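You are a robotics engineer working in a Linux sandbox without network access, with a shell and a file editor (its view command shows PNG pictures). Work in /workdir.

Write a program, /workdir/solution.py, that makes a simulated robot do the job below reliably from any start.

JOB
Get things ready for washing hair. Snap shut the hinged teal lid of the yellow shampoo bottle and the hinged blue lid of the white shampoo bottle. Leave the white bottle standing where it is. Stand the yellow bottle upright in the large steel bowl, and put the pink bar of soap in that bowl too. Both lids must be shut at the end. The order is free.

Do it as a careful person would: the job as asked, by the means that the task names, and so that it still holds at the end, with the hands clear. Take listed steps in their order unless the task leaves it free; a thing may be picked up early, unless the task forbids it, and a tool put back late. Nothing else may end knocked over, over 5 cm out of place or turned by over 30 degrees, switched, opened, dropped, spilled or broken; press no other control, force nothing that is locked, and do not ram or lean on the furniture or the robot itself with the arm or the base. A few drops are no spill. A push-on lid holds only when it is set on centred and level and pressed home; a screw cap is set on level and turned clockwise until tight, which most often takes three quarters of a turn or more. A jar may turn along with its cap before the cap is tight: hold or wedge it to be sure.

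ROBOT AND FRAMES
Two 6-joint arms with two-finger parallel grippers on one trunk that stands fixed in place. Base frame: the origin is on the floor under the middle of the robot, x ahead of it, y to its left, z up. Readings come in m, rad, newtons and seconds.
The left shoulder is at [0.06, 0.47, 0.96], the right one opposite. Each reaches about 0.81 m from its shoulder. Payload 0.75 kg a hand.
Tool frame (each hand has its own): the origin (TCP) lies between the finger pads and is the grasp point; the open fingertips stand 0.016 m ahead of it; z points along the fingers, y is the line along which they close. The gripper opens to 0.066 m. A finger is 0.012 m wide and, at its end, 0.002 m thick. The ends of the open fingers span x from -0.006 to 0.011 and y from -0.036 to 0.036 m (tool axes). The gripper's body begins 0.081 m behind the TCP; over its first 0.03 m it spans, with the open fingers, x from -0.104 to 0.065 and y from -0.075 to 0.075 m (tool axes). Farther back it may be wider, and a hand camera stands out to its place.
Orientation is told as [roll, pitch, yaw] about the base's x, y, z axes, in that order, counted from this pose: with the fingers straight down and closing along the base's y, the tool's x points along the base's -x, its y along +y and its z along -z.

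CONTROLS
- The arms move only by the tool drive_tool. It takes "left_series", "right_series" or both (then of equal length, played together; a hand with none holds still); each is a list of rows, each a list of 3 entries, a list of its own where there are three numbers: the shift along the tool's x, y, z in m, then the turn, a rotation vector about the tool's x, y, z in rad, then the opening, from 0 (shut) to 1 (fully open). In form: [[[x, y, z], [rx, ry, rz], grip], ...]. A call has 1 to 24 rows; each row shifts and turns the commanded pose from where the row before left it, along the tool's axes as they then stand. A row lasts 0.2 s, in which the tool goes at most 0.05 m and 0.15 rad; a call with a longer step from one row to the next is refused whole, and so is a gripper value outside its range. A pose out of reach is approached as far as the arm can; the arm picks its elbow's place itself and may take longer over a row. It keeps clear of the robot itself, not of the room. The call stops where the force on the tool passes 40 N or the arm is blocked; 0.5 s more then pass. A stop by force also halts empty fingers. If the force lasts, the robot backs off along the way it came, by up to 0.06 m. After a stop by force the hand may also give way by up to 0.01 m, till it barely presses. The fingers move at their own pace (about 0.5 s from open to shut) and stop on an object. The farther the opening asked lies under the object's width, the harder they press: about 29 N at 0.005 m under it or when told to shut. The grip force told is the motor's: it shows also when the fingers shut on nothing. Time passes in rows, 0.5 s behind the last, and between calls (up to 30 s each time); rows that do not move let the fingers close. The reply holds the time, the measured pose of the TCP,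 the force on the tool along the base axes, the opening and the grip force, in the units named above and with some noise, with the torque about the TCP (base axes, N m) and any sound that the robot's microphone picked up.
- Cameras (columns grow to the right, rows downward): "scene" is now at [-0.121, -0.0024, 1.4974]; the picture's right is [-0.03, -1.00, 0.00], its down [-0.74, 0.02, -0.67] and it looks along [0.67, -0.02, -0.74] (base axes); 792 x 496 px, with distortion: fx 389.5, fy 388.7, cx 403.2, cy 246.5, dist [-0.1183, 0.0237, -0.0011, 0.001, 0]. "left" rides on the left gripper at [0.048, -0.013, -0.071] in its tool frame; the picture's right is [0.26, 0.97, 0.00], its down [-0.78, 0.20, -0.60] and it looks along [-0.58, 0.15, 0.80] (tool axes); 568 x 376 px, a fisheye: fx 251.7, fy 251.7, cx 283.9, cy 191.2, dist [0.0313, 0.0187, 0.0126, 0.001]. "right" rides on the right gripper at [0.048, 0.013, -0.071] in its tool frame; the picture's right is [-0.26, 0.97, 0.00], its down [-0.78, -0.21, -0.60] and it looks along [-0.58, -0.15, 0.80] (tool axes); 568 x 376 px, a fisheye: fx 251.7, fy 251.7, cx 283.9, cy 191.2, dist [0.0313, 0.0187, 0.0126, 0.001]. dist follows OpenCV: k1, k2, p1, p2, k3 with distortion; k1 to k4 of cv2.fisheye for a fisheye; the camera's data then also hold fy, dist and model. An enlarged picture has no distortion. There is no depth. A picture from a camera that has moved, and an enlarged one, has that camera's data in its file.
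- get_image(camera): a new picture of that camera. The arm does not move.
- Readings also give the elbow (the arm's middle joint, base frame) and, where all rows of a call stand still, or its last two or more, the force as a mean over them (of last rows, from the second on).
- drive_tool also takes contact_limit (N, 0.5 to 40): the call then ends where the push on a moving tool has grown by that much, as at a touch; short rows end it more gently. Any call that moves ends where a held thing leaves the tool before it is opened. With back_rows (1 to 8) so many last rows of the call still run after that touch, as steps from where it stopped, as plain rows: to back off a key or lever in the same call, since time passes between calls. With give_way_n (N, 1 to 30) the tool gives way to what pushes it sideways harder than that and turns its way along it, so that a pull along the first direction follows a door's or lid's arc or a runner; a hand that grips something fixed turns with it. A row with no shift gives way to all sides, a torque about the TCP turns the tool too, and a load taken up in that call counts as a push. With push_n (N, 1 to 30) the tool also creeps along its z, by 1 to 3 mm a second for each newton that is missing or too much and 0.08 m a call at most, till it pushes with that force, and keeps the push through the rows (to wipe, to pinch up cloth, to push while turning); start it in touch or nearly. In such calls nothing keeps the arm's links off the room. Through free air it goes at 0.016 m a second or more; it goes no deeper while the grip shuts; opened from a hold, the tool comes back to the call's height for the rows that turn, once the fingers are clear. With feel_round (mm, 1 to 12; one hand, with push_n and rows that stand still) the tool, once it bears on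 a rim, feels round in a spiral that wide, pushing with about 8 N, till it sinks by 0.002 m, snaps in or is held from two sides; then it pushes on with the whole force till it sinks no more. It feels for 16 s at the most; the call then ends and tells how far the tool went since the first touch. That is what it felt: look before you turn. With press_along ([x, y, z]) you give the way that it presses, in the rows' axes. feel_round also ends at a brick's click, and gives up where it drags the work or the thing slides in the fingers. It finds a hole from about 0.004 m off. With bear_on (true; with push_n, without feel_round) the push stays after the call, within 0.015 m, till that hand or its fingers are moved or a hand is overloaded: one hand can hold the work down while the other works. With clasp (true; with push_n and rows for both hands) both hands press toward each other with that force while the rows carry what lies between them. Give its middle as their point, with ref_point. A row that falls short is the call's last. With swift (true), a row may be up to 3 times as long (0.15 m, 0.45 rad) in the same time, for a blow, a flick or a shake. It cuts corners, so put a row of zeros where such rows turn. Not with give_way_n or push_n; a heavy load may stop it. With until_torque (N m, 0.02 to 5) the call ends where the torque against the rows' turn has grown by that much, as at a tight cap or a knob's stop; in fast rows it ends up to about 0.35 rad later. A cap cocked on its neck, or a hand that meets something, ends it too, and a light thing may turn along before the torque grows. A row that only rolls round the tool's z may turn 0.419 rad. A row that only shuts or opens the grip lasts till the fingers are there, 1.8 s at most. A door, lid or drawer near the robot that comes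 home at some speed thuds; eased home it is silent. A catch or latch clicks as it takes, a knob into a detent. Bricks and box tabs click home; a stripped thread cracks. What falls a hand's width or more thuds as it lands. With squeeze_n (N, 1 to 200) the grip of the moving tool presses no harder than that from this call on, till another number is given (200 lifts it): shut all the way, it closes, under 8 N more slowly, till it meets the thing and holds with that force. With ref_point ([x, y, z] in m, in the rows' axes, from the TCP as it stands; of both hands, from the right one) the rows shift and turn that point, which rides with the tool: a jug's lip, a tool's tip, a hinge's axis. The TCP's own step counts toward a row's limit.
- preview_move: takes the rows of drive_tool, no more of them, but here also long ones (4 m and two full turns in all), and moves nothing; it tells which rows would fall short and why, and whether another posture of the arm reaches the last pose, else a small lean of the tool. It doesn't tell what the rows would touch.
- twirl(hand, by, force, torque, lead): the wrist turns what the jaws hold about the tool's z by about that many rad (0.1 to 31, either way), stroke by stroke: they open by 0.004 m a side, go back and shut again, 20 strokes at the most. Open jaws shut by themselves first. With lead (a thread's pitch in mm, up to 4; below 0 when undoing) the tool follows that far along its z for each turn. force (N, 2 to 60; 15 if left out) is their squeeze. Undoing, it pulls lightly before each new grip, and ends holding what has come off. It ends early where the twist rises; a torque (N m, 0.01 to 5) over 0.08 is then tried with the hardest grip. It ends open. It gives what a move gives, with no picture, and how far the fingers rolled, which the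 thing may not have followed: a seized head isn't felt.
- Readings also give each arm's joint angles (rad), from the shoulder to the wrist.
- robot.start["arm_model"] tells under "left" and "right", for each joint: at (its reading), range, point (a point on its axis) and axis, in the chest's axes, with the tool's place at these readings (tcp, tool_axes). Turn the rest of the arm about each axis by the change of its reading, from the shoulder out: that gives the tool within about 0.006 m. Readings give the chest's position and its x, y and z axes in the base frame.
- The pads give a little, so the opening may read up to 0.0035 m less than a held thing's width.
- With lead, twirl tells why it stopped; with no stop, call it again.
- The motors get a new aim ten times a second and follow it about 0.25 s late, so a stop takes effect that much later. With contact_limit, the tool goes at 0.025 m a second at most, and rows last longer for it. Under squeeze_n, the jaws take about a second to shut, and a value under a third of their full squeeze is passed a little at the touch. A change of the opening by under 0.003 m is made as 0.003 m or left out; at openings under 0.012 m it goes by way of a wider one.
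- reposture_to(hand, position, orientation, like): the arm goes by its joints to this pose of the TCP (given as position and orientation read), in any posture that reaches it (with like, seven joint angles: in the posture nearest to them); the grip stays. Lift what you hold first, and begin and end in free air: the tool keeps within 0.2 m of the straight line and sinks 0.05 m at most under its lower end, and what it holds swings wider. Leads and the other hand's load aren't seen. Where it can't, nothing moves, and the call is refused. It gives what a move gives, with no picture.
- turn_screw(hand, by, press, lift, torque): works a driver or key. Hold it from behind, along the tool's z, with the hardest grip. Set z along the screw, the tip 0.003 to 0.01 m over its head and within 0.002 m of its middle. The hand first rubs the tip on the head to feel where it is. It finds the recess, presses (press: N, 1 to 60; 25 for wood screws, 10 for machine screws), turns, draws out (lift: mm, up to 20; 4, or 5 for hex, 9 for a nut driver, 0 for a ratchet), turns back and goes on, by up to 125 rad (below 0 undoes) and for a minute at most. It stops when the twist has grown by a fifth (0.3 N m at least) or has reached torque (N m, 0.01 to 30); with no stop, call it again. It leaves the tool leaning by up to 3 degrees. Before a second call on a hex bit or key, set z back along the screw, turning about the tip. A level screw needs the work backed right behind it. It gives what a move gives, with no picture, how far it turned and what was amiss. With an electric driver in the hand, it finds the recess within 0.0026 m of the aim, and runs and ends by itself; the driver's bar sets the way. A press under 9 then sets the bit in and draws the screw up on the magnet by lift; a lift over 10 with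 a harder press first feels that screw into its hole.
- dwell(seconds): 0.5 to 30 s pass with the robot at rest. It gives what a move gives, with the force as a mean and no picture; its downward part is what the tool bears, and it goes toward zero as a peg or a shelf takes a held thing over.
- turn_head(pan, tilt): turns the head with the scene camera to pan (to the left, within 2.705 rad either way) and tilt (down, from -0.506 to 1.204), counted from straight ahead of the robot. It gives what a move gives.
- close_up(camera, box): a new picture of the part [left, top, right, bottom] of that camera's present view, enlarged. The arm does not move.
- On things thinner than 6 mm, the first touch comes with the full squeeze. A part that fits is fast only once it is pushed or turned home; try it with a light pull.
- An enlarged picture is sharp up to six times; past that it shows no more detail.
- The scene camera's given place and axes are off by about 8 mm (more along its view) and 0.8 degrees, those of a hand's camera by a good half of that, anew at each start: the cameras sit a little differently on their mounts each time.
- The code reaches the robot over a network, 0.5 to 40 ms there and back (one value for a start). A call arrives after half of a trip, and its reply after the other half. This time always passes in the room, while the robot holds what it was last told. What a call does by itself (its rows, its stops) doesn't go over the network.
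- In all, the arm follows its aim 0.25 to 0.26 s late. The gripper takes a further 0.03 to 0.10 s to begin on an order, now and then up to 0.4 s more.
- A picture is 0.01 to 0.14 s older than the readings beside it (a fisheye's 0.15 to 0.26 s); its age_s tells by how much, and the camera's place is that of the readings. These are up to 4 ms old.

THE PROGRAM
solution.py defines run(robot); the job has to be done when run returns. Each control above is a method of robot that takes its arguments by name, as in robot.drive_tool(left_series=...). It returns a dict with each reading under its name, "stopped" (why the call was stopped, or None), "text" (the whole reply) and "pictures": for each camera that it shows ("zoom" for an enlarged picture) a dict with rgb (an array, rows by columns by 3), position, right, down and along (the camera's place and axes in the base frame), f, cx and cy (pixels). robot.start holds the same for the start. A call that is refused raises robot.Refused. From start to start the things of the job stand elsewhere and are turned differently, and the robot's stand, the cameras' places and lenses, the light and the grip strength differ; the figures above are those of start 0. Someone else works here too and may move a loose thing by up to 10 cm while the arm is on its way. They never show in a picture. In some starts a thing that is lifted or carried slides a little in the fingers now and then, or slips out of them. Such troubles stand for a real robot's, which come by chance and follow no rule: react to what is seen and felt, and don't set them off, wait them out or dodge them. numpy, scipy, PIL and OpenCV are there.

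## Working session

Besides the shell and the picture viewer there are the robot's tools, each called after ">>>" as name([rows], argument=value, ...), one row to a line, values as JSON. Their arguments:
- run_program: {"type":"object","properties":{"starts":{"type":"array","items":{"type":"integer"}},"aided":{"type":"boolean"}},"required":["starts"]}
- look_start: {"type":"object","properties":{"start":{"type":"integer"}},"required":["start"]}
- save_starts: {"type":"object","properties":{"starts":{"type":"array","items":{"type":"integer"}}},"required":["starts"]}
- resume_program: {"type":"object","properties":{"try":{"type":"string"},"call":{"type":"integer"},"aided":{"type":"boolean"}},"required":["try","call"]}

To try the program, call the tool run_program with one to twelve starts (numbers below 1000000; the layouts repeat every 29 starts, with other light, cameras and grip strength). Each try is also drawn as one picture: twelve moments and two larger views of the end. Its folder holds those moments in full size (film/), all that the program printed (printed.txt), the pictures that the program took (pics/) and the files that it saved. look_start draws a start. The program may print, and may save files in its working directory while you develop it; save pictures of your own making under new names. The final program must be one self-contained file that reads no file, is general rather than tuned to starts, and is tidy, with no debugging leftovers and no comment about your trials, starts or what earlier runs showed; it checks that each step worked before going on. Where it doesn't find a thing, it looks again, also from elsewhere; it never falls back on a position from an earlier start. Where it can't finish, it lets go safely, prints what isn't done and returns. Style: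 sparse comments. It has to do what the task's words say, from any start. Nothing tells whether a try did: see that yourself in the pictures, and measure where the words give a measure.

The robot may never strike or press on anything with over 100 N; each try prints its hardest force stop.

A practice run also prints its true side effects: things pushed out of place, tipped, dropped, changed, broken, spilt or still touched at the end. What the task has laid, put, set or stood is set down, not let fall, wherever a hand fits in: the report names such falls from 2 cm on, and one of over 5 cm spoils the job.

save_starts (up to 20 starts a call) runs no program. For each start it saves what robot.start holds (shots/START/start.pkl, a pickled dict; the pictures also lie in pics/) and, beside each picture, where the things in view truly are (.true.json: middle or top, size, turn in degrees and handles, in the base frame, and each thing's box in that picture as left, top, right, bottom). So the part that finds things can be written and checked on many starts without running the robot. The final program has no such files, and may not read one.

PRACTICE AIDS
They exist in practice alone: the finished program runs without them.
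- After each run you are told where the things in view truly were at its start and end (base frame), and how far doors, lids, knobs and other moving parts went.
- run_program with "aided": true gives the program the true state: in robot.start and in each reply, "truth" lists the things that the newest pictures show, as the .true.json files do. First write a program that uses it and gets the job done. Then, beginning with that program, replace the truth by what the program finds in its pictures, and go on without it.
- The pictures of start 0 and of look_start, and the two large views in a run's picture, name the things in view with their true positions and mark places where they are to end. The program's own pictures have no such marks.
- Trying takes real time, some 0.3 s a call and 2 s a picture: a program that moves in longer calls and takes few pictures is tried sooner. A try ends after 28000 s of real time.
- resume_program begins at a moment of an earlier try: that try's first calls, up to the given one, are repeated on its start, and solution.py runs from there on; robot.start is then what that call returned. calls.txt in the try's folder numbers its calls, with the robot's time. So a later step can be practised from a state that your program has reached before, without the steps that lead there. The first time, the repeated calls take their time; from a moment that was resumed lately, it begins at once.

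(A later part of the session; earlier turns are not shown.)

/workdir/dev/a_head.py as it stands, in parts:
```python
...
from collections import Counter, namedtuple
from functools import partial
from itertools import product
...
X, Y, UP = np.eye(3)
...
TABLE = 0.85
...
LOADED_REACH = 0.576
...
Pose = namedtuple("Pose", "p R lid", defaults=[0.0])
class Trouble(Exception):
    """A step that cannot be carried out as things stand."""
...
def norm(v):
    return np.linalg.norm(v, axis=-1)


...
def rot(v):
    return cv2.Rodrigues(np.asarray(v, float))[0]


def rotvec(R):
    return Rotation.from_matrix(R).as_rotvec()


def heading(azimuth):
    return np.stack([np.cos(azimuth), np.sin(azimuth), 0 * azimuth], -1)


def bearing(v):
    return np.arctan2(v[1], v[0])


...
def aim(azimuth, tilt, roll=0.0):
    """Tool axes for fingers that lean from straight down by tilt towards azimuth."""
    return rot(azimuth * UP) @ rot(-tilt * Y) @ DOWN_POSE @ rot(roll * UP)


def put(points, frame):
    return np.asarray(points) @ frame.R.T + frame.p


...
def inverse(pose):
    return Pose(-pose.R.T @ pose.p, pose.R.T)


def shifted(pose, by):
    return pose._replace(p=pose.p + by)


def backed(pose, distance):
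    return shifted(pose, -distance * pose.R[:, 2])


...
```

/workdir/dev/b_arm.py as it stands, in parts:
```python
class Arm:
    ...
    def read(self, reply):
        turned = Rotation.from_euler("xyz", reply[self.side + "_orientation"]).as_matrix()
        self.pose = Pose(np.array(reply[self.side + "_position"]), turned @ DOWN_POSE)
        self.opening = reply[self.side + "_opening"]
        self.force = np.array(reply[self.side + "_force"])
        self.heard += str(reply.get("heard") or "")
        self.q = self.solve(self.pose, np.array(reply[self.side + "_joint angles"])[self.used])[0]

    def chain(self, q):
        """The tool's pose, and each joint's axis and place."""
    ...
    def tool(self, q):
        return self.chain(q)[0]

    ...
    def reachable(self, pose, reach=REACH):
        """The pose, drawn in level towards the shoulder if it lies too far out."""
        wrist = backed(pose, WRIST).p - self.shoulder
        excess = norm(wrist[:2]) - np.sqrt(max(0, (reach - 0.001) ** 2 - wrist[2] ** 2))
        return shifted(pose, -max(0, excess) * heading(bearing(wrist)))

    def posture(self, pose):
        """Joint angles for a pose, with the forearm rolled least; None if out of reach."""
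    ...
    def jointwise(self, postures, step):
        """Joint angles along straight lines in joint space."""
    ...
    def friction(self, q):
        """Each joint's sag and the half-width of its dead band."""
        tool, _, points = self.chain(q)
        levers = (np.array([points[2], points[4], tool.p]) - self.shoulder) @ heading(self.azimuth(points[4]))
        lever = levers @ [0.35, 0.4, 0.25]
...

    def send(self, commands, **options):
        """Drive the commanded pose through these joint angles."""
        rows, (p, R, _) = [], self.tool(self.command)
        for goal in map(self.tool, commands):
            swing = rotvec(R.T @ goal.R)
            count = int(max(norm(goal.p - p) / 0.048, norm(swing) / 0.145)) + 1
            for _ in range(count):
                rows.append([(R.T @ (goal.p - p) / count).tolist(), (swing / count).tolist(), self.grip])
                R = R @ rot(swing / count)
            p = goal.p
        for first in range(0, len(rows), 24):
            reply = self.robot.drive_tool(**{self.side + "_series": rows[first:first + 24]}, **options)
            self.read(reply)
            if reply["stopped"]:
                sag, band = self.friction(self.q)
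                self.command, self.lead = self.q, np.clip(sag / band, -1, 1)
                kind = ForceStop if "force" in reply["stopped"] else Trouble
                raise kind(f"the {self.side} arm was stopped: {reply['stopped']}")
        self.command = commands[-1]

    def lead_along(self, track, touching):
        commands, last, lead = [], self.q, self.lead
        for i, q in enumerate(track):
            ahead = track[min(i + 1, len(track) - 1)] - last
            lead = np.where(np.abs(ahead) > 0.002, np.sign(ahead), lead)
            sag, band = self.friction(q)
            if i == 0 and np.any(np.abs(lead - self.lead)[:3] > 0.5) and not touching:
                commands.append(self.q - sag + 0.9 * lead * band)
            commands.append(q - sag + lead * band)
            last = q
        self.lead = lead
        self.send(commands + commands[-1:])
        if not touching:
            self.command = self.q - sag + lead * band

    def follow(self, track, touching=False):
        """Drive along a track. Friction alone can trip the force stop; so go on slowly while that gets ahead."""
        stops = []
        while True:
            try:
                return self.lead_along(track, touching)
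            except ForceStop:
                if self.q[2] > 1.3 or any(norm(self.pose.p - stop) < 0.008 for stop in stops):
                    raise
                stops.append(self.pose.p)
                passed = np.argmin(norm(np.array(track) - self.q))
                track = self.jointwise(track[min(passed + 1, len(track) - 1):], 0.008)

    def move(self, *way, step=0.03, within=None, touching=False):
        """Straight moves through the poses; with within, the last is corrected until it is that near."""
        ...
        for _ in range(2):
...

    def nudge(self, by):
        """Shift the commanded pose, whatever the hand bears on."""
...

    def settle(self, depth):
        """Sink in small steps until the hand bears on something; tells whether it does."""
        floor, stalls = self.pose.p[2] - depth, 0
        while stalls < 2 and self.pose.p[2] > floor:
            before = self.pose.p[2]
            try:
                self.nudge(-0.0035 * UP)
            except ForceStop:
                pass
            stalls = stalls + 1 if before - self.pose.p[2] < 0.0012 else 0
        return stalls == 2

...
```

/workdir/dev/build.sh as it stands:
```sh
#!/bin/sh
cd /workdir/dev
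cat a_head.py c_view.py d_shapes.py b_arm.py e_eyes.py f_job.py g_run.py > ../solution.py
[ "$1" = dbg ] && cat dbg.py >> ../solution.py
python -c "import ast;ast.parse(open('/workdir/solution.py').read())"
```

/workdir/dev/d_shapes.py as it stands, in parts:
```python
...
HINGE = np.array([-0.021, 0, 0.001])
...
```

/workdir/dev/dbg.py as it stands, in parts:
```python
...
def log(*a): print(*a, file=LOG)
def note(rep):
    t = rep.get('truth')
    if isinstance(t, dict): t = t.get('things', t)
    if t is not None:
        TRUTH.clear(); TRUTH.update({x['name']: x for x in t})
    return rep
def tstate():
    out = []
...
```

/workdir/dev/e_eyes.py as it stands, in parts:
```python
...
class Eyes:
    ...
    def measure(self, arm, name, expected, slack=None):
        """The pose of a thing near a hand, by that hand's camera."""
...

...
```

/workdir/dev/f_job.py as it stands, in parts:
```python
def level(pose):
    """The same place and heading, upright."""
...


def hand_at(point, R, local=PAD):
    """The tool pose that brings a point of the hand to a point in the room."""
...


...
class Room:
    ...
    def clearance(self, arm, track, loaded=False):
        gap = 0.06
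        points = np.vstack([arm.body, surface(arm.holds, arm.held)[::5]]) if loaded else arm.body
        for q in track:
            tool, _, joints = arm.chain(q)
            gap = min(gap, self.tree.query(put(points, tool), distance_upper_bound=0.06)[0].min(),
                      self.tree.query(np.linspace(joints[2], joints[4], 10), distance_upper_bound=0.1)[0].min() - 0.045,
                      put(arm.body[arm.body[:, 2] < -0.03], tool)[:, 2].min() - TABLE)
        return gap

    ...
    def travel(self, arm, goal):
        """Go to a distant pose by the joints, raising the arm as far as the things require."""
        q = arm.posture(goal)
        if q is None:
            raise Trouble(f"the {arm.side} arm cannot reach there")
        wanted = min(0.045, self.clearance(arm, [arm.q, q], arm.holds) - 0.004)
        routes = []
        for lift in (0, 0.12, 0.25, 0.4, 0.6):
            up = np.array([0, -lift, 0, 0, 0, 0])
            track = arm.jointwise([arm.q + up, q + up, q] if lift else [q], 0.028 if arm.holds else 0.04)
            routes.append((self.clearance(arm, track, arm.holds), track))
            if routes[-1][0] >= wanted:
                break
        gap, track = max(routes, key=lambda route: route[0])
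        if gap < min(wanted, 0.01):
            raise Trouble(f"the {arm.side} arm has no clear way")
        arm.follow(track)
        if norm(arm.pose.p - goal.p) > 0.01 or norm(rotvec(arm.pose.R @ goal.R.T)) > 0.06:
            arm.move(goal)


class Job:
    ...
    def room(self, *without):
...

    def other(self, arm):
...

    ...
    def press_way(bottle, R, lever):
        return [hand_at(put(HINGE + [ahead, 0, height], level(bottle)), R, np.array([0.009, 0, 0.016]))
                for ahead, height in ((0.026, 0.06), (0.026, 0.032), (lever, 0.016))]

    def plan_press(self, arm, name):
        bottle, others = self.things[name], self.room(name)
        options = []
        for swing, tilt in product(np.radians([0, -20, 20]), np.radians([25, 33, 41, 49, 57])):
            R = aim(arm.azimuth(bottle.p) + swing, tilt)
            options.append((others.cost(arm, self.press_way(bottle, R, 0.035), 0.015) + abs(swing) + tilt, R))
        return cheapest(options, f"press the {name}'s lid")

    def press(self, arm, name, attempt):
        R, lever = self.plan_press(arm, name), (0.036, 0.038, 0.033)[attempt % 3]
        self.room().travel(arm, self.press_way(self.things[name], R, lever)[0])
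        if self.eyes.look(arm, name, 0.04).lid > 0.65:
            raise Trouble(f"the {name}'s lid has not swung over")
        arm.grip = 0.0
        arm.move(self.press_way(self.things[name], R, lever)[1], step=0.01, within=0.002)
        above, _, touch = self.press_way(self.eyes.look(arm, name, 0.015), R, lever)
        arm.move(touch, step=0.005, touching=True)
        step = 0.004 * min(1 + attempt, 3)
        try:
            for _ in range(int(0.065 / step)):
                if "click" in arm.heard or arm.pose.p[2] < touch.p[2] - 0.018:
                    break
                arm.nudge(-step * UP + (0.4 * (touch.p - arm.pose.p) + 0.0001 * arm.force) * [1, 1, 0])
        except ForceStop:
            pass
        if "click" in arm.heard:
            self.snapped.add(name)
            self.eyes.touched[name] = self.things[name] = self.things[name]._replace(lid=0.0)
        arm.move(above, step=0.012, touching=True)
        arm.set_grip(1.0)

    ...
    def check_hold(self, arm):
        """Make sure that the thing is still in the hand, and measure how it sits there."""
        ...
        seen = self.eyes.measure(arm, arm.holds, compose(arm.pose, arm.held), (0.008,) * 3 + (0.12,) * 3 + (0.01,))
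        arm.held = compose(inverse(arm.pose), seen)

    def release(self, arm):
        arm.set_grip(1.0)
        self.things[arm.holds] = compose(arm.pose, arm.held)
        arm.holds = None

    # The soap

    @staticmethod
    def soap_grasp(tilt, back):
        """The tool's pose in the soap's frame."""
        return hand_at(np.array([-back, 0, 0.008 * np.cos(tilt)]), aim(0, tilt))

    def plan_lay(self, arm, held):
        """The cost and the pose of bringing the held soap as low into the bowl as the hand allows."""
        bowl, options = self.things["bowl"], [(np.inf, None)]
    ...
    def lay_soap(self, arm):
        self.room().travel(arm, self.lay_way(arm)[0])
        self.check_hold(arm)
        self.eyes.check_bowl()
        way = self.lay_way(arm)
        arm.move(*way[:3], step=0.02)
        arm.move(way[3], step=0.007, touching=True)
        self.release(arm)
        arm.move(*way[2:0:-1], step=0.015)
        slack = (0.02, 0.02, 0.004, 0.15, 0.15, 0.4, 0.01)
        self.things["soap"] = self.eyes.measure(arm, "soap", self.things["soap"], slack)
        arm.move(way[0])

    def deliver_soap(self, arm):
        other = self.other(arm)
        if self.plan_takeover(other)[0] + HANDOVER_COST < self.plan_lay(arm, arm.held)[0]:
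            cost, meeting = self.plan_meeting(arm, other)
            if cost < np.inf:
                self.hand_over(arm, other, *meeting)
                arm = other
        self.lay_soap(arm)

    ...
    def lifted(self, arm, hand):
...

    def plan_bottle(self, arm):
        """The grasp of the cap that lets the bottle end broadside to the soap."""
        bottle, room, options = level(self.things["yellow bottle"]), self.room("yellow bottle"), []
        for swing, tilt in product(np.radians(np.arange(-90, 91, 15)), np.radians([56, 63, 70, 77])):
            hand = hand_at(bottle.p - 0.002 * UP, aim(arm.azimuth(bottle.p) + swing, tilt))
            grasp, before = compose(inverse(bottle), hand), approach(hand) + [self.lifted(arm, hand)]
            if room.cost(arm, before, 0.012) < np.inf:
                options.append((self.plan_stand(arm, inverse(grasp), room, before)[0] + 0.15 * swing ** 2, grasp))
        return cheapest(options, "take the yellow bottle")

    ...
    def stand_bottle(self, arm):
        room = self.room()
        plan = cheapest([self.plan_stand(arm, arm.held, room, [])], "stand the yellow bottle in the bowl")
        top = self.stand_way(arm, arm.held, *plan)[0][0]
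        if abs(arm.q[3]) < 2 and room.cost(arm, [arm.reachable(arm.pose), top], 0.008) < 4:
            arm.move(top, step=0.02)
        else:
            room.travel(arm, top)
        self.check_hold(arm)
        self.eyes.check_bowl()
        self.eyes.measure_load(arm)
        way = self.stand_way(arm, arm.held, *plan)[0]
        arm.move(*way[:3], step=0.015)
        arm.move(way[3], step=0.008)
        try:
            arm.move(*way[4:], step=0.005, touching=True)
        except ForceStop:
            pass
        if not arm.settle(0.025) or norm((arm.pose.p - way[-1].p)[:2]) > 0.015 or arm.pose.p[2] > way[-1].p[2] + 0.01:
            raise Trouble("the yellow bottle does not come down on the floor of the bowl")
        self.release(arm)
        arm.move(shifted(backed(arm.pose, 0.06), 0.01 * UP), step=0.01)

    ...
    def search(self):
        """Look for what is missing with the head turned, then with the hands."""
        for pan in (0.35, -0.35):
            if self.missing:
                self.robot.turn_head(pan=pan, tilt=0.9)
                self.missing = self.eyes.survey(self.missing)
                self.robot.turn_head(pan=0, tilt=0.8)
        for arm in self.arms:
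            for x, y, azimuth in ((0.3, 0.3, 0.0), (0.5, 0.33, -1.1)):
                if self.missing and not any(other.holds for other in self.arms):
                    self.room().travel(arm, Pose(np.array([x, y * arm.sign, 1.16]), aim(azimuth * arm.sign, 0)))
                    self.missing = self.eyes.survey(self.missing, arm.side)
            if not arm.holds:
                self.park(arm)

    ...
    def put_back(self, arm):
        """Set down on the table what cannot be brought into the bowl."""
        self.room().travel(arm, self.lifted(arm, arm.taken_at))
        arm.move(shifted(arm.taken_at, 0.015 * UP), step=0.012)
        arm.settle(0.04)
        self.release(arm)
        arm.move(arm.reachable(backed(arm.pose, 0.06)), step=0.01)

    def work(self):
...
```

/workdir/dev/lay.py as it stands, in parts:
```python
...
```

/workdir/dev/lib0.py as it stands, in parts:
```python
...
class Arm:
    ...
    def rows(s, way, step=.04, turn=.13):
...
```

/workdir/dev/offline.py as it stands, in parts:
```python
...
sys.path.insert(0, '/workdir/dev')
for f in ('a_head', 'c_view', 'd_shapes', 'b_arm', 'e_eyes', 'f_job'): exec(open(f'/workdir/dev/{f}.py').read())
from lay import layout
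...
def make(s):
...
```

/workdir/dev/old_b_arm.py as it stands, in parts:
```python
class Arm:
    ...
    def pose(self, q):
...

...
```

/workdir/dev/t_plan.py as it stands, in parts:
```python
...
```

```bash
cd /workdir/dev; cat > ed.py <<'EOF'
import contextlib
class F:
    def __init__(s, name): s.name = '/workdir/dev/' + name + '.py'; s.t = open(s.name).read()
    def sub(s, a, b):
        assert s.t.count(a) == 1, (s.t.count(a), a); s.t = s.t.replace(a, b); return s
    def between(s, a, b, new):
        i = s.t.index(a); j = s.t.index(b, i) if b else len(s.t); s.t = s.t[:i] + new + s.t[j:]; return s
    def __enter__(s): return s
    def __exit__(s, e, *a):
        if e is None: open(s.name, 'w').write(s.t)
EOF
python - <<'EOF'
from ed import F
with F('b_arm') as f:
    f.between('    def send(self', '    def lead_along', '''    def send(self, commands, leeway=0.04):
        """Drive the commanded pose through these joint angles; the hand must stay within leeway of it."""
        rows, places, (p, R, _) = [], [], self.tool(self.command)
        for goal in map(self.tool, commands):
            swing = rotvec(R.T @ goal.R)
            count = int(max(norm(goal.p - p) / 0.048, norm(swing) / 0.145)) + 1
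            places += list(np.linspace(p, goal.p, count + 1)[1:])
            for _ in range(count):
                rows.append([(R.T @ (goal.p - p) / count).tolist(), (swing / count).tolist(), self.grip])
                R = R @ rot(swing / count)
            p = goal.p
        for first in range(0, len(rows), 24):
            reply = self.robot.drive_tool(**{self.side + "_series": rows[first:first + 24]})
            self.read(reply)
            stopped = reply["stopped"]
            if stopped or norm(self.pose.p - places[first:first + 24][-1]) > leeway:
                sag, band = self.friction(self.q)
                self.command, self.lead = self.q, np.clip(sag / band, -1, 1)
                kind = ForceStop if "force" in str(stopped) else Trouble
                raise kind(f"the {self.side} arm did not get there: {stopped or 'it fell short'}")
        self.command = commands[-1]

''')
    f.sub("self.send(commands + commands[-1:])", "self.send(commands + commands[-1:], 0.06)")
    f.sub("def send(self, commands, leeway=0.04):", "def send(self, commands, leeway=0.12):")
with F('f_job') as f:
    f.sub('''                      put(arm.body[arm.body[:, 2] < -0.03], tool)[:, 2].min() - TABLE)
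''', '''                      put(arm.body[arm.body[:, 2] < -0.03], tool)[:, 2].min() - TABLE,
                      (joints[4] - arm.shoulder) @ heading(-arm.sign * q[0]) - 0.08)
''')
    f.between("        routes = []\n", "            routes.append", '''        routes = []
        for lift in (0, 0.12, 0.25, 0.4, 0.6):
            raised = [end - np.clip(end[1] + 0.5, 0, lift) * np.eye(6)[1] for end in (arm.q, q)]
            track = arm.jointwise(raised + [q] if lift else [q], 0.028 if arm.holds else 0.04)
''')
    f.between("        return [hand_at(put(HINGE + [ahead, 0, height]", "    def plan_press", '''        ready, touch = [hand_at(put(HINGE + [ahead, 0, height], level(bottle)), R, np.array([0.009, 0, 0.016]))
                        for ahead, height in ((0.026, 0.032), (lever, 0.016))]
        return [shifted(ready, 0.03 * UP - 0.04 * heading(bearing(R[:, 2]))), ready, touch]

''')
    f.sub("np.array([-back, 0, 0.008 * np.cos(tilt)])", "np.array([-back, 0, 0.006 * np.cos(tilt)])")
    f.between("        arm.move(*way[2:0:-1], step=0.015)", "    def deliver_soap", '''        arm.move(way[2], step=0.015)
        slack = (0.02, 0.02, 0.004, 0.15, 0.15, 0.4, 0.01)
        with suppress(Trouble):
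            self.things["soap"] = self.eyes.measure(arm, "soap", self.things["soap"], slack)
        arm.move(way[1], way[0], step=0.02)

''')
    f.sub("bottle.p - 0.002 * UP", "bottle.p - 0.006 * UP")
    f.sub('''        self.check_hold(arm)
        arm.move(self.lifted(arm, arm.taken_at), step=0.015)
''', '''        self.check_hold(arm)
        if inverse(arm.held).p[2] > 0.002:
            self.set_down(arm, 0.03)
            raise Trouble("the yellow bottle slid down in the fingers")
        arm.move(self.lifted(arm, arm.taken_at), step=0.015)
''')
    f.sub('''        arm.settle(0.04)
        self.release(arm)
        arm.move(arm.reachable(backed(arm.pose, 0.06)), step=0.01)
''', '''        self.set_down(arm, 0.04)
''')
    f.sub('''    # The soap
''', '''    def set_down(self, arm, depth):
        arm.settle(depth)
        self.release(arm)
        arm.move(arm.reachable(backed(arm.pose, 0.06)), step=0.01)

    # The soap
''')
    f.sub('''            for x, y, azimuth in ((0.3, 0.3, 0.0), (0.5, 0.33, -1.1)):
                if self.missing and not any(other.holds for other in self.arms):
                    self.room().travel(arm, Pose(np.array([x, y * arm.sign, 1.16]), aim(azimuth * arm.sign, 0)))
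''', '''            for x, y, azimuth, tilt in ((0.3, 0.3, 0.0, 0.0), (0.47, 0.33, -1.1, 0.2)):
                if self.missing and not any(other.holds for other in self.arms):
                    lookout = Pose(np.array([x, y * arm.sign, 1.15]), aim(azimuth * arm.sign, tilt))
                    self.room().travel(arm, arm.reachable(lookout, LOADED_REACH))
''')
    f.sub('''        try:
            arm.move(*way[4:], step=0.005, touching=True)
        except ForceStop:
            pass
''', '''        with suppress(ForceStop):
            arm.move(*way[4:], step=0.005, touching=True)
''')
    f.sub('''        try:
            for _ in range(int(0.065 / step)):''', '''        with suppress(ForceStop):
            for _ in range(int(0.065 / step)):''')
    f.sub('''        except ForceStop:
            pass
        if "click"''', '''        if "click"''')
with F('b_arm') as f:
    f.sub('''            try:
                self.nudge(-0.0035 * UP)
            except ForceStop:
                pass
''', '''            with suppress(ForceStop):
                self.nudge(-0.0035 * UP)
''')
with F('a_head') as f:
    f.sub("from functools", "from contextlib import suppress\nfrom functools")
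with F('dbg') as f:
    f.sub("            return rep\n", "            if k == 'drive_tool' and ('short' in rep['text'] or 'reach' in rep['text']): log('  ?? call', self.n, rep['text'][:300].replace(chr(10), ' '))\n            return rep\n")
EOF
./build.sh dbg; cat > /tmp/t.py <<'EOF'
exec(open('/workdir/dev/offline.py').read())
job = make(24)
for arm in job.arms:
    q = arm.posture(Pose(np.array([0.25, 0.52 * arm.sign, 1.2]), aim(0, 0))); j = arm.chain(q)[2]
    print(q, (j[4] - arm.shoulder), (j[4] - arm.shoulder) @ heading(-arm.sign * q[0]), arm.q, (arm.chain(arm.q)[2][4] - arm.shoulder) @ heading(-arm.sign * arm.q[0]))
    q[1] = -.5; print((arm.chain(q)[2][4] - arm.shoulder) @ heading(-arm.sign * q[0]))
EOF
python /tmp/t.py; python t_plan.py | awk '{print $1, $11, $NF, $(NF-1)}' | tr '\n' ';'
```

```text
[-0.258 -0.42   1.499 -0.001  2.064 -0.258] [0.19 0.05 0.44] 0.19637215212673848 [0.866 0.214 0.818 0.    2.122 0.865] 0.3791554050090959
0.1606559982448812
[-0.257 -0.42   1.499 -0.001  2.064 -0.257] [ 0.19 -0.05  0.44] 0.19637207900186096 [-0.001 -0.336  1.585 -0.002  1.901  0.002] 0.24196094309908822
0.1607125114699108
0 33 0.8s 25;1 25 0.7s 33;2 25 0.7s 25;3 33 0.7s 25;4 25 0.7s 41;5 25 0.8s 25;6 33 0.6s 25;7 25 0.8s 25;8 25 0.8s 33;9 33 0.7s 33;10 25 0.9s 25;11 25 0.9s 25;12 25 0.7s 25;13 25 0.8s 25;14 25 0.9s 25;15 25 0.8s 33;16 25 0.9s 25;17 33 0.7s 33;18 41 0.6s 41;19 33 0.8s 25;20 25 0.8s 25;21 25 0.7s 41;22 33 0.7s 25;23 25 0.7s 25;24 25 0.8s 25;25 25 0.7s 41;26 25 0.9s 25;27 25 0.8s 33;28 25 0.7s 33;
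```

```bash
cd /workdir; wc -l dev/*.py solution.py
```

```text
    94 dev/a_head.py
    14 dev/an3.py
    15 dev/an6.py
    15 dev/an_slip.py
    19 dev/an_tau.py
   186 dev/b_arm.py
   124 dev/c_view.py
    25 dev/cols.py
   141 dev/d_shapes.py
    97 dev/dbg.py
    17 dev/dbg_proj.py
    23 dev/e1.py
    36 dev/e2.py
    19 dev/e3.py
    22 dev/e4.py
    25 dev/e5.py
    16 dev/e6.py
    13 dev/e7.py
    29 dev/e8.py
   164 dev/e_eyes.py
    10 dev/ed.py
   491 dev/f_job.py
    36 dev/fitbowl.py
    46 dev/fitfinger.py
    34 dev/fitfinger2.py
    68 dev/fitshape.py
    45 dev/fitshape2.py
    14 dev/fitshape3.py
    11 dev/g_run.py
    13 dev/lay.py
    94 dev/lib0.py
    11 dev/mont.py
    17 dev/offline.py
   133 dev/old_b_arm.py
    15 dev/old_dbg.py
    13 dev/t2.py
    14 dev/t_bottle.py
    12 dev/t_bowl.py
    23 dev/t_fit.py
     8 dev/t_mask.py
    10 dev/t_plan.py
    13 dev/t_rim.py
     9 dev/t_scene.py
    19 dev/t_soap.py
    15 dev/x_sweep.py
  1308 solution.py
  3576 total
```

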